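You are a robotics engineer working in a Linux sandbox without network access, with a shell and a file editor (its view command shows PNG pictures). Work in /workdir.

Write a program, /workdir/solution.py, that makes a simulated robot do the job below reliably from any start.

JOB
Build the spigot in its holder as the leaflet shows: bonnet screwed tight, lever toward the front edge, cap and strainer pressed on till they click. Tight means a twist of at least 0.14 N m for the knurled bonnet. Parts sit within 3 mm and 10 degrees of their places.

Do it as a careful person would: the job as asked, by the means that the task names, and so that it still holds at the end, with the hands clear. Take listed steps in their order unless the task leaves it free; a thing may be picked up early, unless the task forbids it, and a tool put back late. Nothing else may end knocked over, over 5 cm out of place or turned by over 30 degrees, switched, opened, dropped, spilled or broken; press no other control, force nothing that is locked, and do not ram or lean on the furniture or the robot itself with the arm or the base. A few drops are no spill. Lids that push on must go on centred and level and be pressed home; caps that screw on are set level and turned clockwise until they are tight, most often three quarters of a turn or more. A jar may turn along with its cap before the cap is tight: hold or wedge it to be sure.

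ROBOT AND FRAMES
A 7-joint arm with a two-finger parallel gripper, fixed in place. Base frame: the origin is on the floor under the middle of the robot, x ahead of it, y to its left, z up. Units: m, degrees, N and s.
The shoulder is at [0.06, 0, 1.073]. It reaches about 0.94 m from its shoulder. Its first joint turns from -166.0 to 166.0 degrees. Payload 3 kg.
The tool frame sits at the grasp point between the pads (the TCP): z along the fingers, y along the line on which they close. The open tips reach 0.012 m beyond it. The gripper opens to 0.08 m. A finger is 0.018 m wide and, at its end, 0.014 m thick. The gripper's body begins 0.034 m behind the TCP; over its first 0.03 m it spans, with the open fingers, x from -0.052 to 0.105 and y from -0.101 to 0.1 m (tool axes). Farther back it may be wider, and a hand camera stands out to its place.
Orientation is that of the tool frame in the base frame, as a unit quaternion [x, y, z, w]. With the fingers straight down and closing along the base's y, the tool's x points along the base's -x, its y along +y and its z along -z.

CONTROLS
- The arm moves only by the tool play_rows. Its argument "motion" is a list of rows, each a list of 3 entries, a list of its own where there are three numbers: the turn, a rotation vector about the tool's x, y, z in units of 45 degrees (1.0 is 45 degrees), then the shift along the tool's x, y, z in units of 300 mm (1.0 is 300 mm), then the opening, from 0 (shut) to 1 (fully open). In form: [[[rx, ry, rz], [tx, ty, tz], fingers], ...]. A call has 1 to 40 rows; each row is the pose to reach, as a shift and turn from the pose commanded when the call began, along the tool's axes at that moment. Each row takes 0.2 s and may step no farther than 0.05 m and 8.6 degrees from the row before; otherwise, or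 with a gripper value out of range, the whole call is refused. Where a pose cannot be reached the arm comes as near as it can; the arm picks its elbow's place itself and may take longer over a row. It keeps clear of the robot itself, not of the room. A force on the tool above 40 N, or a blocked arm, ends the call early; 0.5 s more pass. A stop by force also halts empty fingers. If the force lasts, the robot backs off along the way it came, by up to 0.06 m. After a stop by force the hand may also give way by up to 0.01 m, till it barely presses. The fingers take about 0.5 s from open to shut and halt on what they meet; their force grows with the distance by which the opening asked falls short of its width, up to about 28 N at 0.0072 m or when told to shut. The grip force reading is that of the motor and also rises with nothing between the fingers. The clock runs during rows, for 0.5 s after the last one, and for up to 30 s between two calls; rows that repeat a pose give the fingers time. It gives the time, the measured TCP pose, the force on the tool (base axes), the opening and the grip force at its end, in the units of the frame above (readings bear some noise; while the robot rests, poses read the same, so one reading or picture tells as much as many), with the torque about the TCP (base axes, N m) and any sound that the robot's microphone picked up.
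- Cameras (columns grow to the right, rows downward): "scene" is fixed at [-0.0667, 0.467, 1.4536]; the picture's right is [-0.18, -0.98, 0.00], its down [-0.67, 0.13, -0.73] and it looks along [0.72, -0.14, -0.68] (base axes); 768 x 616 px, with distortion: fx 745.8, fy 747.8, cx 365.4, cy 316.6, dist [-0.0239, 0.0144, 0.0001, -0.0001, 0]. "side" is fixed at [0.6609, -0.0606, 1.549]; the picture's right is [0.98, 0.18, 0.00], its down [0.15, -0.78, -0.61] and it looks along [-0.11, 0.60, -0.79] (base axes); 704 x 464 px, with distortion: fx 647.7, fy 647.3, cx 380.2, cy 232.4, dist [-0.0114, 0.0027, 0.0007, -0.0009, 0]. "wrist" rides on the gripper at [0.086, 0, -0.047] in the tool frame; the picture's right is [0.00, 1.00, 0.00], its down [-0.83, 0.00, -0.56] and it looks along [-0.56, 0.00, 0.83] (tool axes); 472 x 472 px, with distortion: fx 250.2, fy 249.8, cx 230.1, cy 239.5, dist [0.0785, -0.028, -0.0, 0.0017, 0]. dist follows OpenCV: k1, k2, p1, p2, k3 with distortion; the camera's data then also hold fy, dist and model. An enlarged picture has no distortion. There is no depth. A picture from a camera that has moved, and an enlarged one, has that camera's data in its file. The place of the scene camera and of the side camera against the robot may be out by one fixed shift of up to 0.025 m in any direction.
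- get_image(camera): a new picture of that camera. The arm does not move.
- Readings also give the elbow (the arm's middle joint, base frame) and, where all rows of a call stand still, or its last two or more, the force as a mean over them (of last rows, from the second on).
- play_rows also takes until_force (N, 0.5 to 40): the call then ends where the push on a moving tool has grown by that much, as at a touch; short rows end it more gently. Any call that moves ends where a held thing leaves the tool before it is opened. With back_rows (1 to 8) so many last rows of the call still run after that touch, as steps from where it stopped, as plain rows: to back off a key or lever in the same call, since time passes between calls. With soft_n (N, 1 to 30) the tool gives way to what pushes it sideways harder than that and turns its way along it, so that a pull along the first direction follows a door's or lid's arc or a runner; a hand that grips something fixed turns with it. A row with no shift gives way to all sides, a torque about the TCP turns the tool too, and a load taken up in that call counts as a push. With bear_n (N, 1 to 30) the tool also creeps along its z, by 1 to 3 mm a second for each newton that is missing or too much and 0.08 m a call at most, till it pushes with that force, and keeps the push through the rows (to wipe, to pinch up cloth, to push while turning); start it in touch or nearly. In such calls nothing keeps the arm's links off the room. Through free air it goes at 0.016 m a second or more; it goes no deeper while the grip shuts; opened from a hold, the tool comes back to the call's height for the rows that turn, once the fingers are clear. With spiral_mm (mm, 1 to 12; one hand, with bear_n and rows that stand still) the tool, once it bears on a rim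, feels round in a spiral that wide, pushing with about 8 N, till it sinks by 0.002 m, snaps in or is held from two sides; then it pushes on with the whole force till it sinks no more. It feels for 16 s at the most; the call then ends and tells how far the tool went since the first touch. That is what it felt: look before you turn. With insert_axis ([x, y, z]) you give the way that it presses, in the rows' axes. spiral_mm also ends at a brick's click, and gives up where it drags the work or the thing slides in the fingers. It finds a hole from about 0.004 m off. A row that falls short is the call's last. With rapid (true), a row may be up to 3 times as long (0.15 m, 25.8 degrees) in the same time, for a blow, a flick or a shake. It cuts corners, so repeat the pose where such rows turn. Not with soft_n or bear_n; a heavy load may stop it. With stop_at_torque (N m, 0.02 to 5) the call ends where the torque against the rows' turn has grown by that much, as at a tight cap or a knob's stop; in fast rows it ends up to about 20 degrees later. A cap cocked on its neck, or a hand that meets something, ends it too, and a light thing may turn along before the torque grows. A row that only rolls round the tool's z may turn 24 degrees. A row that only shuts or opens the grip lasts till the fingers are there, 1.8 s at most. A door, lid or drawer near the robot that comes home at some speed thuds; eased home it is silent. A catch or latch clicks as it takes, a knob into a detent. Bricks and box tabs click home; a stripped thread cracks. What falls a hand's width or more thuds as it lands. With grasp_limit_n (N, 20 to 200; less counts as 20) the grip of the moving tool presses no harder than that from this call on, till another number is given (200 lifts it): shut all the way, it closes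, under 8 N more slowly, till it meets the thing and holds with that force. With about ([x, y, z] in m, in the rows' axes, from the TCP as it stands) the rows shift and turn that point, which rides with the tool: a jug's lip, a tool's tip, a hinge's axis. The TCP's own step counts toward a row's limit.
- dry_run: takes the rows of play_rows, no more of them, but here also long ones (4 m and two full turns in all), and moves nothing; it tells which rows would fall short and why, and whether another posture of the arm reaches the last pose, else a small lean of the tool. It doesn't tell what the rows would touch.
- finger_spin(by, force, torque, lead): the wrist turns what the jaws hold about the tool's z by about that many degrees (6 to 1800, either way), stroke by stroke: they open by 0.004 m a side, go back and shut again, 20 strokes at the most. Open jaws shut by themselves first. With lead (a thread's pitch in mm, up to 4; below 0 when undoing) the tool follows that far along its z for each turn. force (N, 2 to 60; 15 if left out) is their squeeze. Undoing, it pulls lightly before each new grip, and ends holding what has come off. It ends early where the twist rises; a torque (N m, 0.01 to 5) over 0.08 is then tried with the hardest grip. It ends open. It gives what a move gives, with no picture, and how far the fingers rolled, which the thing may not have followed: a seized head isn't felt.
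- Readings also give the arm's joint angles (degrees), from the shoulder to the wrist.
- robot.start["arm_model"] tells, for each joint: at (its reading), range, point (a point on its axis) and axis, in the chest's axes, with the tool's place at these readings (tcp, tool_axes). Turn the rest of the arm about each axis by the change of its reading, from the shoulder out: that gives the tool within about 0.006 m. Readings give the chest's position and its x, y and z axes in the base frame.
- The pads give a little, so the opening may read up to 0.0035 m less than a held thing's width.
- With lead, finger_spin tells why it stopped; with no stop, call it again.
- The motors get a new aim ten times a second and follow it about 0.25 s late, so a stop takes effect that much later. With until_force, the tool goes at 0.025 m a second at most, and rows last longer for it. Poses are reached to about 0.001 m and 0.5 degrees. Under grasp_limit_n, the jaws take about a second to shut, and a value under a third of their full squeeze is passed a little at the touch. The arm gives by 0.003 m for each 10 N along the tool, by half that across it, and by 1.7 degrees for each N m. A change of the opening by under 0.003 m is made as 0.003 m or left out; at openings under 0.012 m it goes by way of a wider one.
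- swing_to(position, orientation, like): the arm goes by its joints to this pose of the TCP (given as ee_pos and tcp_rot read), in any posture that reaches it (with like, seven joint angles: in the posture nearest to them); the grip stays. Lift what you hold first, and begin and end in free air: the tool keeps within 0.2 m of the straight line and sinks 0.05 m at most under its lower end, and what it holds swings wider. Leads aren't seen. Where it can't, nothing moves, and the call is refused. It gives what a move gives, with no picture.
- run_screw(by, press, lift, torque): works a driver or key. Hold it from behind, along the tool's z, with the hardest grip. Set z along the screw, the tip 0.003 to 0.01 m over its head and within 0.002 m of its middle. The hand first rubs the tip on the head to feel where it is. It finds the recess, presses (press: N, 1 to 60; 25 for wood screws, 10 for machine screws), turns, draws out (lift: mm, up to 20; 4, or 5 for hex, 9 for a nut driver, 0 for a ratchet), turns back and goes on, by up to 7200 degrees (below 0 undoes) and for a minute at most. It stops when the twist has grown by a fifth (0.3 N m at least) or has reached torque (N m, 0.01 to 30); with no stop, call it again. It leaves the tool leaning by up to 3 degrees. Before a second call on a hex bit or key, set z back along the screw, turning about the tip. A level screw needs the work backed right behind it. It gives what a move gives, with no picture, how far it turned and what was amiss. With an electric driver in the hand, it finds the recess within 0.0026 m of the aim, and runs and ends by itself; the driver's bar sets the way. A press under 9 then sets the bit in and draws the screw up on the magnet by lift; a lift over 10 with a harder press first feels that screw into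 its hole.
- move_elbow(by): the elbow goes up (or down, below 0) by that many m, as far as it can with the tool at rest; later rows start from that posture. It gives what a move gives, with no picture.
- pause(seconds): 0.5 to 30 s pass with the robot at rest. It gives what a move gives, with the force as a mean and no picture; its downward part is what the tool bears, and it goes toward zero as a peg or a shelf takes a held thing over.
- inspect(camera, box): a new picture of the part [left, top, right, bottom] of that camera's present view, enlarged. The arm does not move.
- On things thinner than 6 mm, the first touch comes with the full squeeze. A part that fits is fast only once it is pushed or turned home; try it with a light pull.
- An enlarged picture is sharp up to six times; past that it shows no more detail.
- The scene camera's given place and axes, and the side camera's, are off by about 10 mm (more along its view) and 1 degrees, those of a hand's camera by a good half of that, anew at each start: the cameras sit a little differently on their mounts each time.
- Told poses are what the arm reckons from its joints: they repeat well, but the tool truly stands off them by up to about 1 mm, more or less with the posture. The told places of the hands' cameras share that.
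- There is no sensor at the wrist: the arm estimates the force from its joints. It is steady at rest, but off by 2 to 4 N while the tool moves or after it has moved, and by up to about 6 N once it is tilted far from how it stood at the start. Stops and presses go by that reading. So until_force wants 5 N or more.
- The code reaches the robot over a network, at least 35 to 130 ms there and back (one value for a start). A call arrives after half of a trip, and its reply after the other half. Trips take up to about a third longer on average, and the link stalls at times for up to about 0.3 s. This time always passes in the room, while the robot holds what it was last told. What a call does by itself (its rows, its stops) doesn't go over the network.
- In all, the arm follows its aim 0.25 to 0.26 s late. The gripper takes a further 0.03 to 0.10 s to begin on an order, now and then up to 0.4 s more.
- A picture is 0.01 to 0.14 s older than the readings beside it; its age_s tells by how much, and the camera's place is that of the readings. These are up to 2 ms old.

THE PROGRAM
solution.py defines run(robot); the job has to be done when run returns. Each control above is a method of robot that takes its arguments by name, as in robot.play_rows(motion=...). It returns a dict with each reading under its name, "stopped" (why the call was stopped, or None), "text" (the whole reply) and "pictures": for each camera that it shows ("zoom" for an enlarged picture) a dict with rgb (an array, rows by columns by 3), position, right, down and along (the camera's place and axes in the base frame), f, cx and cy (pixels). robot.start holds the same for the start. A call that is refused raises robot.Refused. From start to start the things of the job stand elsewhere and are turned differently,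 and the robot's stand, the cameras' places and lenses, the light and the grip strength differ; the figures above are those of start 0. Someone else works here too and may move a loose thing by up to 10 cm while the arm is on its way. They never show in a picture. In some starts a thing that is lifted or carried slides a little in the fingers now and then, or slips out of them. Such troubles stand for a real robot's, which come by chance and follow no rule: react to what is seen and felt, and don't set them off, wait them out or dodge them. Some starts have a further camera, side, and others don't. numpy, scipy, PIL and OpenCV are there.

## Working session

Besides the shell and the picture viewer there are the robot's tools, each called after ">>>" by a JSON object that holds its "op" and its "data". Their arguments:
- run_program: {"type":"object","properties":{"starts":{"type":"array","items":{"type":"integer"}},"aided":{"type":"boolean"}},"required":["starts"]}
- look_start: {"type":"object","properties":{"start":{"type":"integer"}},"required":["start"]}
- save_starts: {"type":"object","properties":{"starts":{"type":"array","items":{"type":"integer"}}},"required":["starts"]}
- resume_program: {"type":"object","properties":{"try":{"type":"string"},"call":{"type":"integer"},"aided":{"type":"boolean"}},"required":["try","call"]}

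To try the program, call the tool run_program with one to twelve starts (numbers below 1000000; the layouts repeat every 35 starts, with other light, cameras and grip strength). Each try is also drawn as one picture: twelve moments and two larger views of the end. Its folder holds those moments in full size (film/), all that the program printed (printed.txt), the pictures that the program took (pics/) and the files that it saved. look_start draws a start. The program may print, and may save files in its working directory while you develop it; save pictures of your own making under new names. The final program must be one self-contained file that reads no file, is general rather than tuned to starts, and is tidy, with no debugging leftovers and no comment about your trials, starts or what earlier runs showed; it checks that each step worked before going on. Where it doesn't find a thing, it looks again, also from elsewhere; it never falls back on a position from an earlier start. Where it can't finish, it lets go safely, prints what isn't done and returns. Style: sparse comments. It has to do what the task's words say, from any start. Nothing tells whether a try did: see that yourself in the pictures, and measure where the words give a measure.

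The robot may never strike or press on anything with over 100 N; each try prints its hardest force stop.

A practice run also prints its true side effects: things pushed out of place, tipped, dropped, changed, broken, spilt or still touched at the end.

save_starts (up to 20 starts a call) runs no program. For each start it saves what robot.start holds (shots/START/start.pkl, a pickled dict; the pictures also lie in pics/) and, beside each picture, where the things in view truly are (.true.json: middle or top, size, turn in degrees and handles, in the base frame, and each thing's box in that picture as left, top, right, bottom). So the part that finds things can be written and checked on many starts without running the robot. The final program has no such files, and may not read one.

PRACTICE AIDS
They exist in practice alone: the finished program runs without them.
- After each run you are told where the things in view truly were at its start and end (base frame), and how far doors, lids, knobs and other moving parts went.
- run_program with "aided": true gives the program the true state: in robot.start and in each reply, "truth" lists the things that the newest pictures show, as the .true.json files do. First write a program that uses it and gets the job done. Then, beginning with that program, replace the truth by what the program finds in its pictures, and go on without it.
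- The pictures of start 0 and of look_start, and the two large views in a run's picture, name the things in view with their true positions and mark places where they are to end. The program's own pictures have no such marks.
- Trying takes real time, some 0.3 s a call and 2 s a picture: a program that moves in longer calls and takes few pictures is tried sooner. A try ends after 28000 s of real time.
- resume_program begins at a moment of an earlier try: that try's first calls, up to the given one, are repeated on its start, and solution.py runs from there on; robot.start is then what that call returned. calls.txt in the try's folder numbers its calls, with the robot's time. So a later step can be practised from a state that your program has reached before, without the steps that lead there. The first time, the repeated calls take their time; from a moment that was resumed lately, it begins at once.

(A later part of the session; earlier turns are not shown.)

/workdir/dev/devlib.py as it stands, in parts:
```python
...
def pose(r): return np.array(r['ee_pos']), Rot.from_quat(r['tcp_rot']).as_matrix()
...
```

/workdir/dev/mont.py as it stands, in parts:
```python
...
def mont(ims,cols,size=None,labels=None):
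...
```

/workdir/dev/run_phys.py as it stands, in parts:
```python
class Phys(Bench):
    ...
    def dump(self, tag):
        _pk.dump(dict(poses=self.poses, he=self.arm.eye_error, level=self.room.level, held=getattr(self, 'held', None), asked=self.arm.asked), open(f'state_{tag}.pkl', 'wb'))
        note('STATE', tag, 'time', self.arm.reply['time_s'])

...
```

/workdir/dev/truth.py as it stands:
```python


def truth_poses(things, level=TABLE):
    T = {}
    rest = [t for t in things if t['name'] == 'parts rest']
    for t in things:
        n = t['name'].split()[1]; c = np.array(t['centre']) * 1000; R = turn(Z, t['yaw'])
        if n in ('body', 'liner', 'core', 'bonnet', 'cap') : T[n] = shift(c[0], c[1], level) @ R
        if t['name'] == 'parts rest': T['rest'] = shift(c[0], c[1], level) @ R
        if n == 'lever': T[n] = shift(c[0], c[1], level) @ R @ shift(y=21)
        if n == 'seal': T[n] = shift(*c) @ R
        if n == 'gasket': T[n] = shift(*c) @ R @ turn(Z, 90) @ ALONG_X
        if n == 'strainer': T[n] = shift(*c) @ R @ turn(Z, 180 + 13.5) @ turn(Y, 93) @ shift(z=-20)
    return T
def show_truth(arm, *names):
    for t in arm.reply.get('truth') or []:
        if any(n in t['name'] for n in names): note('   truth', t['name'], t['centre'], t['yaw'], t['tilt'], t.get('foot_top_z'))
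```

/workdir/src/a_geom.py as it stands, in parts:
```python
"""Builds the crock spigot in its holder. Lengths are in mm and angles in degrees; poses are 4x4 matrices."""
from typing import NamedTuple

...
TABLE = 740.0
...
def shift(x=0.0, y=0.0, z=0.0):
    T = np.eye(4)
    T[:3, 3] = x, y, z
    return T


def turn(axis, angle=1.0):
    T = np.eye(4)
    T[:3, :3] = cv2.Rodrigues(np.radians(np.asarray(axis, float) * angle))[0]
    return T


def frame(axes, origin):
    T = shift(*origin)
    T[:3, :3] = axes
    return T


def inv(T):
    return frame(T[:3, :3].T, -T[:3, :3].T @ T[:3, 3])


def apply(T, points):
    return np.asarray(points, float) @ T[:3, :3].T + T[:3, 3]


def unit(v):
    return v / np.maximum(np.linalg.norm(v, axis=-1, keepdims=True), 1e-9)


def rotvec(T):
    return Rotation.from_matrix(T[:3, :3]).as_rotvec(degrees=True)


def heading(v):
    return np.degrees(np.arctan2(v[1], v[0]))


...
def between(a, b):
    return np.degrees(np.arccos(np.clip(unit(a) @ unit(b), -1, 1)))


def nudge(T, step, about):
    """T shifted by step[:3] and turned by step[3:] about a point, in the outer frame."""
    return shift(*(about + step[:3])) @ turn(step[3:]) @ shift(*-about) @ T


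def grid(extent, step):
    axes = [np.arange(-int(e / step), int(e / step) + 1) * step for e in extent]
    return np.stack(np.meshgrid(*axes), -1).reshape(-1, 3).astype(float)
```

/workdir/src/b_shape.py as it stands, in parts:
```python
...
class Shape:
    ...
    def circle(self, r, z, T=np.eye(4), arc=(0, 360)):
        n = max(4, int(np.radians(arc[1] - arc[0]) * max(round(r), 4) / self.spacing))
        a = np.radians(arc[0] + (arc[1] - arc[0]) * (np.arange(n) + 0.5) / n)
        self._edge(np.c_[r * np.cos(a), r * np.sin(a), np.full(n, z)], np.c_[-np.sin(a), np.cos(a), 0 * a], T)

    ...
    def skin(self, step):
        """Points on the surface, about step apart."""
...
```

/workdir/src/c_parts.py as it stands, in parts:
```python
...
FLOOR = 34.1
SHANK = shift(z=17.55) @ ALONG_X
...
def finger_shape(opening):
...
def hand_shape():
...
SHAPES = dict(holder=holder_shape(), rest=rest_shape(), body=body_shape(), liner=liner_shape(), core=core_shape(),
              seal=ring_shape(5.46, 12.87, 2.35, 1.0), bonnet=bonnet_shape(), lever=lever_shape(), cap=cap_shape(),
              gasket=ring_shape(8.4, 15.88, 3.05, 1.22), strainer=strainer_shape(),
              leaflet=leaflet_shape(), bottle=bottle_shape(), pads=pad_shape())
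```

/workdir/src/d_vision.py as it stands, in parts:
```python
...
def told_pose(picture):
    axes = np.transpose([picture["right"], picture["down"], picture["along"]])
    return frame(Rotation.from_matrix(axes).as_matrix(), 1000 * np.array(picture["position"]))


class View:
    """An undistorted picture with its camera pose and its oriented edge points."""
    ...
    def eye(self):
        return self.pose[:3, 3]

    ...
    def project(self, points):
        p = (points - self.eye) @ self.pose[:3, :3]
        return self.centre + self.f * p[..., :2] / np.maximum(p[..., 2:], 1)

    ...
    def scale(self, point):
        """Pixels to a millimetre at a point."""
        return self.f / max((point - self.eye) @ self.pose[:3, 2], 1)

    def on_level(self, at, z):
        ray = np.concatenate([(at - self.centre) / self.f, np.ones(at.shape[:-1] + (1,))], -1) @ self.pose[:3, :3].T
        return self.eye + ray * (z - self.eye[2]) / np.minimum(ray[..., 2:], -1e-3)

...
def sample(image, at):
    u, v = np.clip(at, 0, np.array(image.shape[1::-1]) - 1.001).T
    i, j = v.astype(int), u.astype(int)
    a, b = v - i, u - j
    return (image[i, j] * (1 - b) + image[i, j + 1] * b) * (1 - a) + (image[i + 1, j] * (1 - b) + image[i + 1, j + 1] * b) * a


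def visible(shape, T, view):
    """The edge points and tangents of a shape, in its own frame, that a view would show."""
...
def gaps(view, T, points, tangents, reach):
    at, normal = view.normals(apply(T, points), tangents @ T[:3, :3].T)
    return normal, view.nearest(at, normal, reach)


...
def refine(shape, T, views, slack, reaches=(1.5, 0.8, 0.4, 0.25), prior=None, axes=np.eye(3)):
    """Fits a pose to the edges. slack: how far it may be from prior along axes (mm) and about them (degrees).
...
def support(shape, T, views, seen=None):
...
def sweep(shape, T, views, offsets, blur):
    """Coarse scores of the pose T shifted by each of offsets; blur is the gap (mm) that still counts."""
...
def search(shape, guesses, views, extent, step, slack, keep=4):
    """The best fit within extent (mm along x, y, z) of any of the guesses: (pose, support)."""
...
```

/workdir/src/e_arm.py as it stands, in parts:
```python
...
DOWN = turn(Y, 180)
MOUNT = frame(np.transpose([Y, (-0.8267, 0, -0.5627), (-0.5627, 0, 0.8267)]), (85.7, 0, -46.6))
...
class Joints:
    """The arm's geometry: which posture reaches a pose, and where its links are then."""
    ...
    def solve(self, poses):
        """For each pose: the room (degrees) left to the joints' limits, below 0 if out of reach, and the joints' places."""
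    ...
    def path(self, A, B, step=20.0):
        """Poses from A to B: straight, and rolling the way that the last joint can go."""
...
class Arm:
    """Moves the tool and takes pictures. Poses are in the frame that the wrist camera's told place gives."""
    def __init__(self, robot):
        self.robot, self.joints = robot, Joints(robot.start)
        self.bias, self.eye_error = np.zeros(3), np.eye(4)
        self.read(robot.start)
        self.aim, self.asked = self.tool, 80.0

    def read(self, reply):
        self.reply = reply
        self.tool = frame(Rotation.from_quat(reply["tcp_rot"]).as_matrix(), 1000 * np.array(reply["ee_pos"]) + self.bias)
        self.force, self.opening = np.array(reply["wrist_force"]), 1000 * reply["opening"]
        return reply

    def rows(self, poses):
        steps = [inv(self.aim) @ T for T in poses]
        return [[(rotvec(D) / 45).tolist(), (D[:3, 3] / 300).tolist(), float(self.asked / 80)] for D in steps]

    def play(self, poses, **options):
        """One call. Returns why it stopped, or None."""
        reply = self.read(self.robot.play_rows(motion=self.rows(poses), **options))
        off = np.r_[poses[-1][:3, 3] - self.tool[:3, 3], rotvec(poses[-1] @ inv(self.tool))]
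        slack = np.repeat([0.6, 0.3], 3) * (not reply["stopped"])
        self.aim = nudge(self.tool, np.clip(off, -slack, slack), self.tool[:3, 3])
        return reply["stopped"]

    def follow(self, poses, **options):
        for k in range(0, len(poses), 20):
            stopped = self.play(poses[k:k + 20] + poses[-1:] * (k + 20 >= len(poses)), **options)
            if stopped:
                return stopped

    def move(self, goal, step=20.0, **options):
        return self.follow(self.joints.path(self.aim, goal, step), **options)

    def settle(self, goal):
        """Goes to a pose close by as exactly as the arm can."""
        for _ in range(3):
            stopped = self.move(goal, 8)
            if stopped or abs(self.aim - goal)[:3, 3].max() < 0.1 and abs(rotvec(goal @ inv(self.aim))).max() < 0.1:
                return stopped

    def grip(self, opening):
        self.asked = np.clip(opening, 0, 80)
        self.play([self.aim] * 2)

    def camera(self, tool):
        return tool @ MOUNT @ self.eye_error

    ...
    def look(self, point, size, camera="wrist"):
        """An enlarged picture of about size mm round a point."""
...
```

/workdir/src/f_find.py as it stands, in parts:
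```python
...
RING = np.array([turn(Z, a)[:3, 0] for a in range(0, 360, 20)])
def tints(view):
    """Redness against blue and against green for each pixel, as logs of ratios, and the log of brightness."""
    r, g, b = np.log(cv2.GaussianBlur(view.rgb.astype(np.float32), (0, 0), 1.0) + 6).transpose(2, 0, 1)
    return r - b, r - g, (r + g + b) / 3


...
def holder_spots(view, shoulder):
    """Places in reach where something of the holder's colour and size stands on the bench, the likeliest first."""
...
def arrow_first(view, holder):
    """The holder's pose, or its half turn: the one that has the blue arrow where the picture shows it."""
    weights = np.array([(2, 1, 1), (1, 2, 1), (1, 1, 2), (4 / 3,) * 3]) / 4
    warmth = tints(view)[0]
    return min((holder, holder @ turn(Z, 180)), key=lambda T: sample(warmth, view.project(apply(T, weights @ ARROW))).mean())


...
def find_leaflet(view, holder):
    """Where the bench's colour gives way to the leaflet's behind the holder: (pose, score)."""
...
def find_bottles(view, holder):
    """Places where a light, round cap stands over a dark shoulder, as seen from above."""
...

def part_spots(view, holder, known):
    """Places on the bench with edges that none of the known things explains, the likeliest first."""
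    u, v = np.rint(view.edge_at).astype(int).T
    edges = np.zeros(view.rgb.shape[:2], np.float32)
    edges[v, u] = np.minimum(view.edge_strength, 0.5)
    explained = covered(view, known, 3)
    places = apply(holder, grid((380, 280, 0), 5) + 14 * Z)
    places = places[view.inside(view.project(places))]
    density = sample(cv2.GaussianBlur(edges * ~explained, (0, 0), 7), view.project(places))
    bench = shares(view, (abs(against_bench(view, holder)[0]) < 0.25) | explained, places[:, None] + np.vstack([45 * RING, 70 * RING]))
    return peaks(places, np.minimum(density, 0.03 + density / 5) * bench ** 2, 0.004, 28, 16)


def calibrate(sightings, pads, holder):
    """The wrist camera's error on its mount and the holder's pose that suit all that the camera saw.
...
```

```bash
cd /workdir && rm src/h_job.py && cat > src/g_room.py <<'E'


# ---------------------------------------------------------------- keeping clear

HAND = hand_shape().skin(10)
FINGERS = finger_shape(20).skin(3.5)


def shape_of(name):
    return SHAPES[name.split()[0]]


class Room:
    """What stands where, and how near the robot comes to it."""

    def __init__(self, joints):
        self.joints, self.level, self.poses = joints, TABLE, {}

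    def clearance(self, points, radius=0.0, ignore=()):
        """The least gap between balls round points and the room, up to 30 mm."""
        least = 30 if "bench" in ignore else min(30, points[:, 2].min() - radius - self.level)
        for name, T in self.poses.items():
            shape = shape_of(name)
            near = np.linalg.norm(points - apply(T, shape.middle), axis=1) < shape.radius + radius + max(least, 0)
            if name not in ignore and near.any():
                least = min(least, shape.distance(apply(inv(T), points[near])).min() - radius)
        return least

    def gap(self, poses, opening, load=None, ignore=()):
        """The least gap between the room and the robot with its load, which is points in the tool's frame."""
        poses, least = np.array(poses), 30
        for points, radius in (FINGERS + np.sign(FINGERS) * Y * (opening - 20) / 2, 0), (HAND, 3), (load, 0):
            if points is not None and least > -3:
                placed = points @ poses[:, :3, :3].transpose(0, 2, 1) + poses[:, None, :3, 3]
                least = min(least, self.clearance(placed.reshape(-1, 3), radius, ignore))
        if least <= -3:
            return least
        slack, joints = self.joints.solve(poses)
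        elbow, wrist, flange = joints[:, 3], joints[:, 4], poses[:, :3, 3] - 207 * poses[:, :3, 2]
        links = np.vstack([wrist + k * (elbow - wrist) for k in (0, 0.15, 0.3, 0.45, 0.6)] + [(wrist + flange) / 2])
        return min(least, self.clearance(links, 68, ignore)) if slack.min() > 3 else -np.inf

    def route(self, A, B, opening, load=None):
        """The lowest way from A to B that goes up, across and down with room to spare, or None."""
        need = max(min(self.gap([A], opening, load), self.gap([B], opening, load), 8) - 1.5, -2.9)
        for height in min(A[2, 3], B[2, 3]) + np.array([0, 15, 30, 50, 70, 90, 120, 160, 210, 280]):
            up, over = (shift(z=max(height - T[2, 3], 0)) @ T for T in (A, B))
            across = [up] + self.joints.path(up, over, 15)
            upright = self.joints.path(A, up, 15) + self.joints.path(over, B, 15)
            if self.gap(across, opening, load) > 12 and self.gap(upright, opening, load) > need:
                legs = [self.joints.path(a, b, 30) for a, b in ((A, up), (up, over), (over, B)) if not np.allclose(a, b)]
                return [T for leg in legs for T in leg + leg[-1:]][:-1] or [B]
        return None
E
rm src/i_plan.py; cat > src/h_plan.py <<'E'


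# ---------------------------------------------------------------- grasps

class Part(NamedTuple):
    """How a part is held and where it goes. It goes in along its own -z."""
    base: str               # what it goes into or onto
    seat: np.ndarray        # its pose in the base's frame
    period: int             # the turn about its z that leaves it alike; 0 for any
    mouth: float            # it meets the base this far from its seat,
    caught: float           # can't fall off from here on
    drop: float             # and is let go here
    width: float            # between the pads
    floor: float            # the fingers keep above this height on it
    pads: float = -99.0     # and their middle above this one
    turns: tuple = tuple(range(0, 360, 15))


class Press(NamedTuple):
    """How the fingers push a part home."""
    top: float
    opening: float
    forces: tuple
    aside: float = 0.0
    clicks: bool = False


PARTS = dict(
    body=Part("holder", shift(z=FLOOR), 360, 22, 5, 0, 34.1, 23.2, turns=(0, 15, 30, 150, 165, 180, 195, 210, 330, 345)),
    liner=Part("body", shift(z=4), 90, 32, 26, 17.5, 26.0, 16.0),
    core=Part("liner", np.eye(4), 180, 32, 14, 0, 10.0, 34.2),
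    seal=Part("core", shift(z=32.4), 0, 36, 19, 6.5, 25.7, -5.0),
    bonnet=Part("body", shift(z=27.5), 0, 26, 7.8, 6, 42.0, 7.5),
    lever=Part("core", shift(z=44.6), 360, 22, 7, 0, 19.9, 1.6, turns=(90, 270)),
    cap=Part("core", shift(z=57.0), 0, 10, 4.5, 1.5, 17.0, 2.0),
    gasket=Part("body", SHANK @ shift(z=30.1), 0, 35, 25, 19, 31.8, -99, pads=0),
    strainer=Part("body", SHANK @ shift(z=47), 0, 16, 9, 0, 23.0, -99, pads=9))
PRESSES = dict(
    liner=Press(30, 16, (28, 35, 45), aside=15),
    seal=Press(2.35, 13, (24, 34, 45)),
    cap=Press(14.9, 0, (34, 45, 45), clicks=True),
    gasket=Press(3.05, 20, (10, 18, 30)),
    strainer=Press(40, 0, (32, 45, 45), clicks=True))

SIDE, OVER = turn(Y, 90), turn(X, 180)
RESTING = {name: [shift(z=-apply(T, SHAPES[name].corners)[:, 2].min()) @ T for T in ways] for name, ways in dict(
    body=[np.eye(4), turn(X, 90), turn(X, -90), OVER], liner=[np.eye(4), SIDE, OVER], core=[np.eye(4), SIDE],
    seal=[np.eye(4), SIDE], bonnet=[np.eye(4), SIDE, OVER], lever=[np.eye(4), SIDE, inv(SIDE)], cap=[np.eye(4), SIDE, OVER],
    gasket=[np.eye(4), SIDE], strainer=[SIDE, np.eye(4), OVER]).items()}
ON_REST = dict(seal=[shift(0, 56, 14.85)], gasket=[shift(z=21) @ SIDE],
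               strainer=[shift(0, -56, 17) @ turn(Z, a) @ shift(x=-5) @ turn(Y, 93) @ shift(z=-20) for a in (0, 180)])

TILTS = [k * a for a in (10, 20, 30, 38, 45, 52, 60, 70, 80, 90, 100, 110, 120, 135, 150, 165) for k in (1, -1)] + [0, 180]
PAD = 3.3       # the pads' middle lies this far beyond the TCP
PLAY = 8.0      # the fingers open this much wider than a part
BACK = shift(z=-45)


def touch(floor, azimuth, tilt, pads=-99.0):
    """The tool's pose, in a part's frame, with the pads astride its z and the fingers' lowest corner at floor."""
    reach = 8.7 * abs(np.cos(np.radians(tilt))) + 9 * abs(np.sin(np.radians(tilt)))
    return turn(Z, azimuth) @ shift(z=max(floor + reach, pads)) @ DOWN @ turn(Y, tilt) @ shift(z=-PAD)


def grasp(part, azimuth, tilt, shy):
    return touch(part.floor, azimuth, tilt, part.pads) @ shift(z=-shy)


def cheapest(costs, extra):
    """The index with the least costs[k] + extra(k), or None. extra is slow and never below 0."""
    best, least = None, np.inf
    for k in np.argsort(costs):
        if costs[k] >= least:
            break
        cost = costs[k] + extra(k)
        if cost < least:
            best, least = k, cost
    return best


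class Planner:
    """Chooses how to hold a part, so that the hand has room both where it lies and where it goes."""

    def __init__(self, room):
        self.room = room

    def costs(self, poses):
        """How awkward each tool pose is for the arm."""
        poses = np.array(poses)
        lean, cost = np.degrees(np.arccos(np.clip(-poses[:, 2, 2], -1, 1))), np.full(len(poses), np.inf)
        fair = np.flatnonzero((lean < 63) & (abs(poses[:, 2, 1]) < 0.55))
        if len(fair):
            slack = self.room.joints.solve(poses[fair])[0]
            roll = np.array([self.room.joints.roll(T) for T in poses[fair]])
            cost[fair] = (lean[fair] / 20) ** 1.5 + ((roll + 40) / 110) ** 2 + np.maximum(25 - slack, 0) / 7
            cost[fair[slack < 5]] = np.inf
        return cost

    def pick_cost(self, name, tool):
        """The cost of taking a part from the bench, or of leaving it there."""
        width, way = PARTS[name].width, [tool @ shift(z=-d) for d in (0, 12, 25, 45)]
        if self.room.gap([tool, shift(z=25) @ tool], width - 2, ignore=(name,)) < 0.7 or self.room.gap(way, width + PLAY) < 0.7:
            return np.inf
        return max(10 - self.room.gap(way, width + PLAY, ignore=(name, "bench", "rest")), 0) / 2

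    def place_cost(self, name, tool, axis, drop):
        """The cost of bringing a part along axis to drop short of its seat; tool is the pose at the seat."""
        part = PARTS[name]
        way = [shift(*d * axis) @ tool for d in np.linspace(drop, part.mouth + 8, 4)]
        away = [way[0] @ shift(z=-d) for d in (0, 10, 25, 45)]
        if self.room.gap(way, part.width, ignore=(name,)) < 0.5 or self.room.gap(away, part.width + PLAY, ignore=(name,)) < 0.5:
            return np.inf
        return max(8 - self.room.gap(way, part.width + PLAY, ignore=(name, "holder", "body", "bonnet", "lever", "liner")), 0) / 2

    def holds(self, name, lying, tool):
        """The ways to hold a part as (its pose or one alike, azimuth, tilt, shy), and their costs from where the tool is."""
        part = PARTS[name]
        alike = [lying, lying @ OVER] if name in ("seal", "gasket") else [lying]
        holds = [(T, a, t, 0) for T in alike for a in part.turns for t in TILTS]
        tools = [T @ grasp(part, *way) for T, *way in holds]
        costs = self.costs(tools) + [0.6 * (np.trace(T[:3, :3].T @ tool[:3, :3]) < 2.93) for T in tools]
        fair = [(k, shy) for k in np.flatnonzero(np.isfinite(costs)) for shy in (0, 2.5, 4.5)]
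        return [holds[k][:3] + (shy,) for k, shy in fair], np.array([costs[k] + shy / 3 for k, shy in fair])

    def plan(self, name, lying, seat, tool):
        """The part's pose (or one alike) and a grasp by which it goes straight to its seat, or None."""
        part = PARTS[name]
        holds, picks = self.holds(name, lying, tool)
        ends = [(b, t) for b in range(0, 360, 15) for t in TILTS]
        places = dict(zip(ends, self.costs([seat @ shift(z=part.drop) @ grasp(part, *end, 0) for end in ends])))
        pairs = [(k, b) for k, hold in enumerate(holds) for b in range(hold[1] % (part.period or 15), 360, part.period or 15)]
        pick = cache(lambda k: self.pick_cost(name, holds[k][0] @ grasp(part, *holds[k][1:])))
        place = cache(lambda *end: self.place_cost(name, seat @ grasp(part, *end), seat[:3, 2], part.drop))
        best = cheapest([picks[k] + places[b, holds[k][2]] for k, b in pairs],
                        lambda i: pick(pairs[i][0]) + (pick(pairs[i][0]) < np.inf and place(pairs[i][1], *holds[pairs[i][0]][2:])))
        if best is None:
            return None
        T, *way = holds[pairs[best][0]]
        return T, grasp(part, *way)

    def deliver(self, name, seat, held):
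        """For a part that is held so: the best of the poses alike to seat and where to let go, or None."""
        part = PARTS[name]
        seats = [seat @ turn(Z, a) for a in range(0, 360, part.period or 10)]
        costs = self.costs([T @ shift(z=part.drop) @ inv(held) for T in seats])
        ways = [(T, part.drop + k * (part.caught - 1 - part.drop)) for T in seats for k in (0, 0.5, 1)]
        best = cheapest((costs[:, None] + (0, 1.5, 3)).ravel(),
                        lambda k: self.place_cost(name, ways[k][0] @ inv(held), seat[:3, 2], ways[k][1]))
        return None if best is None else ways[best]

    def pressing(self, name, seat, short):
        """The tool's pose when it has pushed a part, now short of its seat, all the way home, or None."""
        press = PRESSES[name]
        tools = [seat @ touch(press.top, a, t) @ shift(y=press.aside) for a in range(0, 360, 15) for t in TILTS if abs(t) <= 90]

        def extra(k):
            way = [shift(*d * seat[:3, 2]) @ tools[k] for d in np.linspace(0, short + 4, 3)]
            gap = self.room.gap(way + [way[-1] @ BACK, way[-1] @ shift(z=-20)], press.opening, ignore=(name,))
            return np.inf if gap < 0.7 else max(1.5 - gap, 0) * 2

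        best = cheapest(self.costs(tools), extra)
        return None if best is None else tools[best]
E
sed -i 's/^from typing import NamedTuple/from functools import cache\nfrom typing import NamedTuple/' src/a_geom.py
python3 - <<'E'
p='/workdir/src/e_arm.py'; s=open(p).read()
s=s.replace('''        self.bias, self.eye_error = np.zeros(3), np.eye(4)
''','''        self.bias, self.eye_error, self.clicked = np.zeros(3), np.eye(4), False
''')
s=s.replace('''        self.force, self.opening = np.array(reply["wrist_force"]), 1000 * reply["opening"]
''','''        self.force, self.opening = np.array(reply["wrist_force"]), 1000 * reply["opening"]
        self.clicked |= any(word in str(reply.get("heard")) for word in ("snap", "click"))
''')
a=s.index("    def play(self"); b=s.index("    def follow(")
s=s[:a]+'''    def play(self, poses, loaded=False, **options):
        """One call. Returns why it stopped, or None. loaded: something may keep the tool from its aim."""
        reply = self.read(self.robot.play_rows(motion=self.rows(poses), **options))
        off = np.r_[poses[-1][:3, 3] - self.tool[:3, 3], rotvec(poses[-1] @ inv(self.tool))]
        slack = np.repeat([40, 10] if loaded else [0.6, 0.3], 3) * (not reply["stopped"])
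        self.aim = nudge(self.tool, np.clip(off, -slack, slack), self.tool[:3, 3])
        if reply["stopped"]: note("   stopped:", reply["stopped"], self.force)
        return reply["stopped"]

'''+s[b:]
a=s.index("    def grip(self"); b=s.index("    def camera(")
s=s[:a]+'''    def ease(self):
        """Takes back the push that the tool exerts."""
        if np.linalg.norm(self.aim[:3, 3] - self.tool[:3, 3]) > 0.8:
            self.move(self.tool)

    def push(self, end, way, force, until_click=False):
        """Pushes along way in small steps, till the force is reached or the tool has passed the pose end."""
        # The arm yields less along the line from its shoulder, so a straight push is aimed a little aside.
        line = unit(self.tool[:3, 3] - self.joints.shoulder)
        give = way - 0.7 * line * (line @ way)
        aside, idle, lag = give / (give @ way) - way, self.force, 0.0
        for _ in range(40):
            gone = (self.tool - end)[:3, 3] @ way
            if gone > 2.5 or lag > 30 or (idle - self.force) @ way > force or until_click and self.clicked:
                break
            if self.play([shift(*(gone + lag + 2.5) * way + lag * aside) @ end] * 2, loaded=True):
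                break
            lag = (self.aim - self.tool)[:3, 3] @ way
            note("   push %.1f lag %.1f" % (gone, lag), self.force - idle, (self.tool - end)[:3, 3], self.clicked)

    def grip(self, opening):
        self.asked = np.clip(opening, 0, 80)
        self.play([self.aim] * 2)

    def spin(self, angle, torque, pitch):
        """Turns what stands between the fingers. True if the torque was reached."""
        reply = self.read(self.robot.finger_spin(by=angle, force=20, torque=torque, lead=pitch))
        self.aim, self.asked = self.tool, min(self.opening, 80)
        note("   spin", reply["stopped"], reply.get("fingers rolled"), reply.get("strokes"), self.tool, reply["text"][-160:].replace("\\n", "; "))
        return "torque" in reply["text"]

'''+s[b:]
open(p,'w').write(s)
E
cat > src/i_bench.py <<'E'


# ---------------------------------------------------------------- looking about

class Unfinished(Exception):
    """The job can't go on."""


class Again(Exception):
    """A step went wrong and is worth another try."""


FOUND = 0.45    # the share of a thing's edges that a picture must show


class Bench:
    """Looks the bench over and keeps track of what is where."""

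    def __init__(self, robot):
        self.arm = Arm(robot)
        self.room = Room(self.arm.joints)
        self.poses = self.room.poses
        self.built, self.fallen = [], set()
        self.holding, self.held = None, None

    def aimed(self, point, distance, roll, tilt):
        """The tool pose whose camera looks at a point from a distance, with the last joint near roll."""
        T = turn(Z, heading(point - self.arm.joints.shoulder) - roll) @ DOWN @ turn(Y, tilt)
        camera = T @ MOUNT
        return shift(*(point - distance * camera[:3, 2] - camera[:3, 3])) @ T

    def go(self, goal):
        """Travels to a pose. False if there is no clear way or the arm doesn't get there."""
        arm = self.arm
        load = apply(self.held, SHAPES[self.holding].skin(4)) if self.holding else None
        way = self.room.route(arm.aim, goal, max(arm.opening, arm.asked), load)
        if way is None: note("   no route", arm.aim, goal)
        if way is None or arm.follow(way):
            return False
        return np.linalg.norm(arm.tool[:3, 3] - goal[:3, 3]) < 4 and np.linalg.norm(rotvec(goal @ inv(arm.tool))) < 2

    def overlook(self, point, tilts=(34, 42, 50, 58, 66), rolls=(-160, -130)):
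        """A wide picture of the bench round a point, from above all that stands there; None if out of reach."""
        arm = self.arm
        goals = [self.aimed(point, 405 / np.cos(np.radians(tilt - 34)), roll, tilt) for tilt in tilts for roll in rolls]
        for goal, slack in zip(goals, arm.joints.solve(goals)[0]):
            if slack > 12:
                arm.asked = 80
                if not ("leaflet" in self.poses and self.go(goal)):
                    rise = shift(z=max(TABLE + 310 - arm.aim[2, 3], 0)) @ arm.aim
                    arm.follow(arm.joints.path(arm.aim, rise, 40))
                    arm.follow(arm.joints.path(arm.aim, goal, 40))
                return arm.look(point, 2000)
        return None

    def others(self, name):
        things = [(shape_of(other), T) for other, T in self.poses.items() if other != name]
        return things + [(SHAPES[self.holding], self.arm.tool @ self.held)] * (self.holding not in (None, name))

    def sight(self, name, T, size=None):
        """A close picture of a thing, which knows what may hide parts of it."""
        shape = shape_of(name)
        middle = apply(T, shape.middle)
        view = self.arm.look(middle, size or min(2 * shape.radius + 14, 190))
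        view.screens = [(finger_shape(self.arm.opening), view.tool, 0.3)]
        view.screens += [(other, P, -0.1) for other, P in self.others(name)
                         if np.linalg.norm(apply(P, other.middle) - middle) < other.radius + shape.radius + 40]
        note("   sight", name, view, [(shape, T)])
        return view

    def vantage_points(self):
        """Where the holder seems to be in the fixed cameras' pictures, and then all round the robot."""
        shoulder = self.arm.joints.shoulder
        for camera, picture in self.arm.robot.start["pictures"].items():
            if camera != "wrist":
                yield from holder_spots(View(picture, told_pose(picture)), shoulder)[:2]
        for bearing in (0, 45, 90, -45, -90):
            yield apply(turn(Z, bearing), 600 * X) + (shoulder[0], shoulder[1], TABLE)

    def find_holder(self):
        for point in self.vantage_points():
            overview = self.overlook(point, (58, 66))
            for spot in holder_spots(overview, self.arm.joints.shoulder)[:2] if overview else ():
                view = self.sight("holder", shift(*spot), 190)
                guesses = [shift(*spot) @ turn(Z, yaw) for yaw in range(0, 180, 10)]
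                T, score = search(SHAPES["holder"], guesses, [view], (30, 30, 0), 3, (30, 30, 10, 1, 1, 20))
                note("holder", T, score)
                if score > 0.55:
                    self.poses["holder"] = arrow_first(view, T)
                    self.sightings, self.pads, self.leaflet_score = [(view, self.poses["holder"])], [], 0.3
                    self.learn_camera()
                    overview.pose = self.arm.camera(overview.tool)
                    return self.note_leaflet(overview)
        raise Unfinished("the holder was not found")

    def learn_camera(self):
        """Works out how the wrist camera sits on its mount from the open fingers and the views of the holder so far."""
        arm = self.arm
        if not self.pads:
            views = [arm.look(apply(arm.tool, (5, y, -4)), 52) for y in (-50, 50)]
            T, score = search(SHAPES["pads"], [arm.tool], views, (15, 15, 15), 1.5, (10, 10, 10, 1, 1, 1))
            self.pads = [(view, T) for view in views] * bool(score > 0.6)
        arm.eye_error, self.poses["holder"], misfit = calibrate(self.sightings, self.pads, self.poses["holder"])
        self.room.level = self.poses["holder"][2, 3]
        note("calibration", len(self.sightings), len(self.pads), arm.eye_error, self.poses["holder"], misfit)
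        return misfit

    def circle_holder(self):
        """Close views of the holder from several sides make that exact."""
        for roll, tilt, distance in (-150, 25, 200), (-60, 5, 180), (40, 5, 190), (-100, 15, 220), (0, 20, 230), (-20, 34, 260):
            holder = self.poses["holder"]
            goal = self.aimed(apply(holder, SHAPES["holder"].middle), distance, roll, tilt)
            if self.room.gap([goal], 80) > 15 and self.go(goal):
                view = self.sight("holder", holder, 135)
                T, score = search(SHAPES["holder"], [holder], [view], (6, 6, 4), 2, (10, 10, 10, 2, 2, 2), keep=2)
                if score > FOUND:
                    self.sightings.append((view, T))
                    if self.learn_camera() < 2.5 and len(self.sightings) > 3:
                        return
        raise Unfinished("the wrist camera could not be matched to the holder")

    def note_leaflet(self, overview):
        T, score = find_leaflet(overview, self.poses["holder"])
        if score > self.leaflet_score:
            self.poses["leaflet"], self.leaflet_score = T, score

    def note_bottles(self, overview):
        for place in find_bottles(overview, self.poses["holder"]):
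            known = [name for name, T in self.poses.items() if "bottle" in name and np.linalg.norm(T[:3, 3] - place) < 30]
            self.poses[known[0] if known else f"bottle {place.round()}"] = shift(*place)

    def find_rest(self, overview):
        """The rest, and whichever of its parts are still wanted and lie on it."""
        shape, centre = SHAPES["rest"], overview.on_level(overview.centre, self.room.level)
        slack, before = (10, 10, 0.3, 0, 0, 10), self.poses.get("rest")
        T = before
        if T is None or refine(shape, T, [overview], slack, (3, 1.5))[1] < FOUND:
            T = search(shape, [shift(*centre) @ turn(Z, a) for a in range(0, 180, 6)], [overview], (300, 300, 0), 5, slack)[0]
        view = self.sight("rest", T)
        view.screens = view.screens[:1]
        T, score = search(shape, [T], [view], (6, 6, 0), 2, slack)
        note("rest", T, score)
        if score < 0.55 or np.linalg.norm(T[:3, 3] - self.poses["holder"][:3, 3]) > 330:
            return
        redness = tints(view)[1]
        self.poses["rest"] = T = max((T, T @ turn(Z, 180)), key=lambda P: P[:3, 0] @ before[:3, 0] if before is not None else
                                     sample(redness, view.project(apply(P, 9.5 * RING + (0, 56, 17.2)))).mean())
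        for name, places in ON_REST.items():
            if name not in self.built and (name not in self.poses or before is None or abs(T - before).max() > 3):
                view = self.sight(name, T @ places[0], 75)
                P, score = search(SHAPES[name], [T @ P for P in places], [view], (5, 5, 0), 1.5, (5, 5, 0.7, 3, 3, 3))
                note(name, "on rest", inv(T) @ P, score)
                if score > FOUND:
                    self.poses[name] = P

    def identify(self, spot, names):
        """Takes a close picture of a spot and notes which of the named parts is there."""
        foot = shift(spot[0], spot[1], self.room.level)
        view, best = self.sight("body", foot @ shift(z=-10), 150), (FOUND, None, None)
        for name in names:
            shape = SHAPES[name]
            for T in RESTING[name][:None if name in self.fallen else 1]:
                T = shift(*-apply(T, shape.middle) * (1, 1, 0)) @ T
                round_from_above = abs(T[2, 2]) > 0.9 and name not in ("body", "lever")
                yaws = range(0, PARTS[name].period or 1, 15) if round_from_above else range(0, 360, 10)
                T, score = search(shape, [foot @ turn(Z, a) @ T for a in yaws], [view], (36, 36, 0), 2, (10, 10, 0.7, 1, 1, 15))
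                best = max(best, (score, name, T), key=lambda item: item[0])
        score, name, T = best
        note("spot", inv(self.poses["holder"]) @ foot, name, score, view, [(SHAPES[name], T)] if name else [])
        if name:
            self.poses[name] = T

    def survey(self, near=None):
        """Looks the bench over till every part is found: first round near, if that is given, or else on both sides."""
        points = apply(self.poses["holder"], [(140, -50, 0), (-200, -10, 0), (0, -140, 0), (0, 90, 0), (220, 40, 0)])
        stations = [(point, (-160, -130)) for point in points] + [(point, (-20, -60)) for point in points[:3]]
        if near is not None:
            stations.insert(0, (np.r_[near[:2], self.room.level], (-160, -130)))
        for k, (point, rolls) in enumerate(stations):
            overview, tried = self.overlook(point, rolls=rolls), []
            if not overview:
                continue
            self.note_leaflet(overview)
            self.note_bottles(overview)
            if any(name not in self.poses for name in ON_REST):
                self.find_rest(overview)
            while (missing := [name for name in PARTS if name not in self.poses]) and len(tried) < 9 + k:
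                known = self.others(None) + [(finger_shape(80), overview.tool)]
                spots = [spot for spot in part_spots(overview, self.poses["holder"], known, 0.012 if k == 0 else 0.004)
                         if all(np.linalg.norm(spot - other) > 22 for other in tried)]
                if not spots:
                    break
                tried.append(spots[0])
                self.identify(spots[0], missing)
            if not missing and (near is not None or k > 0):
                return
            if k > 1:
                self.fallen.update(missing)
        note("survey failed", missing)
E
sed -i 's/def part_spots(view, holder, known):/def part_spots(view, holder, known, least):/; s/\* bench \*\* 2, 0.004, 28, 16)/* bench ** 2, least, 28, 30)/' src/f_find.py
cat > src/j_job.py <<'E'


# ---------------------------------------------------------------- the job

class Job(Bench):

    def __init__(self, robot):
        super().__init__(robot)
        self.planner = Planner(self.room)

    def seat(self, name):
        return self.poses[PARTS[name].base] @ PARTS[name].seat

    def turned_best(self, name, T, views):
        """The liner and the core show how they are turned only by their ports and flats."""
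        shape = SHAPES[name]
        if name in ("liner", "core"):
            T = max((T @ turn(Z, a) for a in range(0, PARTS[name].period, 5)), key=lambda P: support(shape, P, views))
        return refine(shape, T, views, (0.5, 0.5, 0.2, 0.3, 0.3, 3), (0.5, 0.25), axes=T[:3, :3])

    def confirm(self, name, extent):
        """Looks closely at a loose part where it is thought to lie. False, and forgotten, if it isn't there."""
        T = self.poses[name]
        view = self.sight(name, T, 2 * SHAPES[name].radius + 2 * extent + 6)
        wobble = 0.2 if abs(T[2, 2]) > 0.999 else 3
        T = search(SHAPES[name], [T], [view], (extent, extent, 0), 1.5, (5, 5, 0.5, wobble, wobble, 6))[0]
        T, score = self.turned_best(name, T, [view])
        note(name, "lies", T, score, "change", inv(self.poses[name]) @ T, view, [(SHAPES[name], T)])
        self.poses[name] = T
        return score > 0.36

    def in_hand(self):
        """Measures how the part sits in the fingers."""
        arm, name = self.arm, self.holding
        if abs(arm.opening - PARTS[name].width) > 6 or arm.reply["grasp_force"] < 1.5:
            self.lose(f"the {name} is not in the fingers")
        shape, view = SHAPES[name], self.sight(name, arm.tool @ self.held, 2 * SHAPES[name].radius + 20)
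        axes, slack = view.tool[:3, :3], (2, 0.3, 2, 1, 4, 1.5)
        T, score = refine(shape, view.tool @ self.held, [view], slack, (2.5, 1.5, 0.8, 0.4, 0.25), axes=axes)
        if score < FOUND:
            slid = [view.tool @ turn(Y, a) @ self.held for a in range(-30, 31, 6)]
            T, score = max((T, score), search(shape, slid, [view], (10, 10, 10), 2, (3, 3, 3, 4, 4, 4)), key=lambda fit: fit[1])
        note("in hand", inv(view.tool) @ T, score, "change", (inv(view.tool) @ T - self.held)[:3, 3], rotvec(inv(view.tool) @ T @ inv(self.held)), "open", arm.opening, arm.reply["grasp_force"], view, [(shape, T)])
        if score > 0.3:
            self.held = inv(view.tool) @ T

    def lose(self, why):
        self.fallen.add(self.holding)
        self.holding = None
        raise Again(why)

    def reach(self, name, choose):
        """Brings the open fingers round a part. choose() gives its pose, or one alike, and the grasp."""
        arm = self.arm
        for attempt in range(5):
            plan = choose()
            if plan is None:
                raise Again(f"the {name} can't be reached")
            self.poses[name], G = plan
            tool = self.poses[name] @ G
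            note(name, "plan lean %.0f roll %.0f" % (between(-Z, tool[:3, 2]), arm.joints.roll(tool)), "G", G)
            off = inv(arm.tool) @ tool @ BACK
            if attempt and np.linalg.norm(off[:3, 3]) < 12 and np.linalg.norm(rotvec(off)) < 16:
                break
            arm.asked = PARTS[name].width + PLAY
            if not self.go(tool @ BACK):
                raise Again(f"the way to the {name} is not clear")
            self.expect(name, 8)
        arm.move(tool @ BACK)
        if arm.move(tool @ shift(z=-12), 8, until_force=8):
            arm.move(tool @ BACK)
            raise Again(f"the fingers met something above the {name}")
        before = self.poses[name]
        self.expect(name, 3, retreat=tool @ BACK)
        tool = shift(*(self.poses[name] - before)[:3, 3]) @ tool
        if arm.move(tool, 4, until_force=8):
            arm.move(tool @ BACK)
            raise Again(f"the fingers met something beside the {name}")

    def expect(self, name, extent, retreat=None):
        if not self.confirm(name, extent):
            if retreat is not None:
                self.arm.move(retreat)
            del self.poses[name]
            raise Again(f"the {name} is not where it was")

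    def close(self, name):
        self.holding, self.held = name, inv(self.arm.tool) @ self.poses.pop(name)
        self.arm.grip(PARTS[name].width - 1.2 if name == "gasket" else 0)

    def let_go(self):
        arm, name = self.arm, self.holding
        arm.ease()
        self.poses[name], self.holding = arm.tool @ self.held, None
        arm.grip(PARTS[name].width + PLAY)
        arm.move(arm.aim @ BACK, 12)

    def fetch(self, name):
        arm = self.arm
        if name not in self.poses:
            self.survey(near=arm.tool[:3, 3])
        if name not in self.poses:
            raise Unfinished(f"the {name} was not found")
        self.reach(name, lambda: self.planner.plan(name, self.poses[name], self.seat(name), arm.tool))
        self.close(name)
        arm.move(shift(z=25) @ arm.aim, 8)
        self.in_hand()

    def remeasure(self, name, slack, followers, size=None):
        """Fits a thing on the holder afresh; its followers are taken to have moved with it."""
        T = self.poses[name]
        view = self.sight(name, T, size)
        P, score = refine(SHAPES[name], T, [view], slack, (2.5, 1.5, 0.8, 0.4, 0.25)[2 * (slack[0] < 1):], axes=T[:3, :3])
        note("   again", name, inv(T) @ P, score, view, [(SHAPES[name], P)])
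        if score > 0.35:
            for other in {name, *followers}:
                self.poses[other] = P @ inv(T) @ self.poses[other]

    def check_base(self, name):
        self.remeasure("holder", (0.6, 0.6, 0.6, 0, 0, 0), self.built, 125)
        if self.built:
            self.remeasure("body", (1.5, 0.5, 0.05, 0, 0, 1.5), self.built, 110)
        if PARTS[name].base == "core":
            self.poses["core"] = self.poses["core"] @ np.eye(4)
            self.remeasure("core", (0.4, 0.4, 0.05, 0.3, 0.3, 2), (), 75)

    def insert(self, name):
        """Brings the held part to its base and in, far enough to let it go."""
        arm, part = self.arm, PARTS[name]
        for attempt in range(5):
            way = self.planner.deliver(name, self.seat(name), self.held)
            if way is None:
                raise Unfinished(f"the {name} sits badly in the fingers")
            relative, drop = inv(self.poses[part.base]) @ way[0], way[1]

            def tool_at(short):
                return self.poses[part.base] @ relative @ shift(z=short) @ inv(self.held)

            note(name, "deliver lean %.0f roll %.0f drop %.1f" % (between(-Z, tool_at(0)[:3, 2]), arm.joints.roll(tool_at(0)), drop))
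            perch = tool_at(part.mouth + 16) @ shift(y=-22 if attempt % 2 else 22)
            arrived = self.go(perch if self.room.gap([perch], part.width) > 12 else tool_at(part.mouth + 16))
            self.in_hand()
            if not arrived:
                continue
            self.check_base(name)
            arm.move(tool_at(part.mouth + 12))
            self.in_hand()
            arm.settle(tool_at(part.mouth + 3))
            arm.clicked = False
            arm.move(tool_at(drop - 0.5), 2.5, loaded=True, until_force=13 if name == "strainer" else 8)
            self.in_hand()
            off = inv(self.poses[part.base] @ relative) @ arm.tool @ self.held
            note(name, "inserted", off, arm.force, arm.clicked)
            if off[2, 3] < part.caught:
                return self.let_go()
            arm.move(tool_at(part.mouth + 8), 5)
            self.in_hand()
        raise Unfinished(f"the {name} would not go in")

    def shortfall(self, name):
        """How far a part on the holder is from its seat, as seen from here; None if it isn't to be seen there."""
        part, shape, seat = PARTS[name], SHAPES[name], self.seat(name)
        before = self.poses.get(name, seat)
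        seat = seat @ turn(Z, heading((inv(seat) @ before)[:3, 0]))
        view = self.sight(name, seat @ shift(z=part.caught / 2), 2 * shape.radius + part.caught + 14)
        guesses = [seat @ shift(z=z) for z in np.arange(0, part.caught + 3, 1.5)]
        scores = [sweep(shape, T, [view], grid((1.5, 1.5, 0), 0.75), 1.2).max() for T in guesses]
        slack = (0.7, 0.7, 2, 2, 2, 4 if part.period else 0)
        T, score = max((refine(shape, guesses[k], [view], slack, axes=seat[:3, :3]) for k in np.argsort(scores)[-3:]),
                       key=lambda fit: fit[1])
        note(name, "on base", inv(self.seat(name)) @ T, score, view, [(shape, T)])
        if score < 0.33:
            return None
        self.poses[name] = T
        return (inv(seat) @ T)[2, 3]

    def press(self, name, short):
        """Pushes a part home with the fingertips."""
        arm, press = self.arm, PRESSES[name]
        for force in press.forces:
            if short < 0.9 and (arm.clicked or not press.clicks):
                break
            end = self.planner.pressing(name, self.seat(name), short)
            if end is None:
                raise Unfinished(f"there is no room to press the {name} home")
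            relative, arm.asked = inv(self.poses[PARTS[name].base]) @ end, press.opening
            way = -self.seat(name)[:3, 2]
            note(name, "press lean %.0f roll %.0f" % (between(-Z, end[:3, 2]), arm.joints.roll(end)))
            if not self.go(shift(*-(short + 4) * way) @ end @ BACK):
                continue
            self.check_base(name)
            end = self.poses[PARTS[name].base] @ relative
            start = shift(*-(short + 4) * way) @ end
            arm.move(start, 10, until_force=8)
            arm.push(end, way, force, press.clicks)
            arm.move(start, 8)
            arm.move(start @ BACK, 15)
            self.check_base(name)
            short = self.shortfall(name)
            if short is None:
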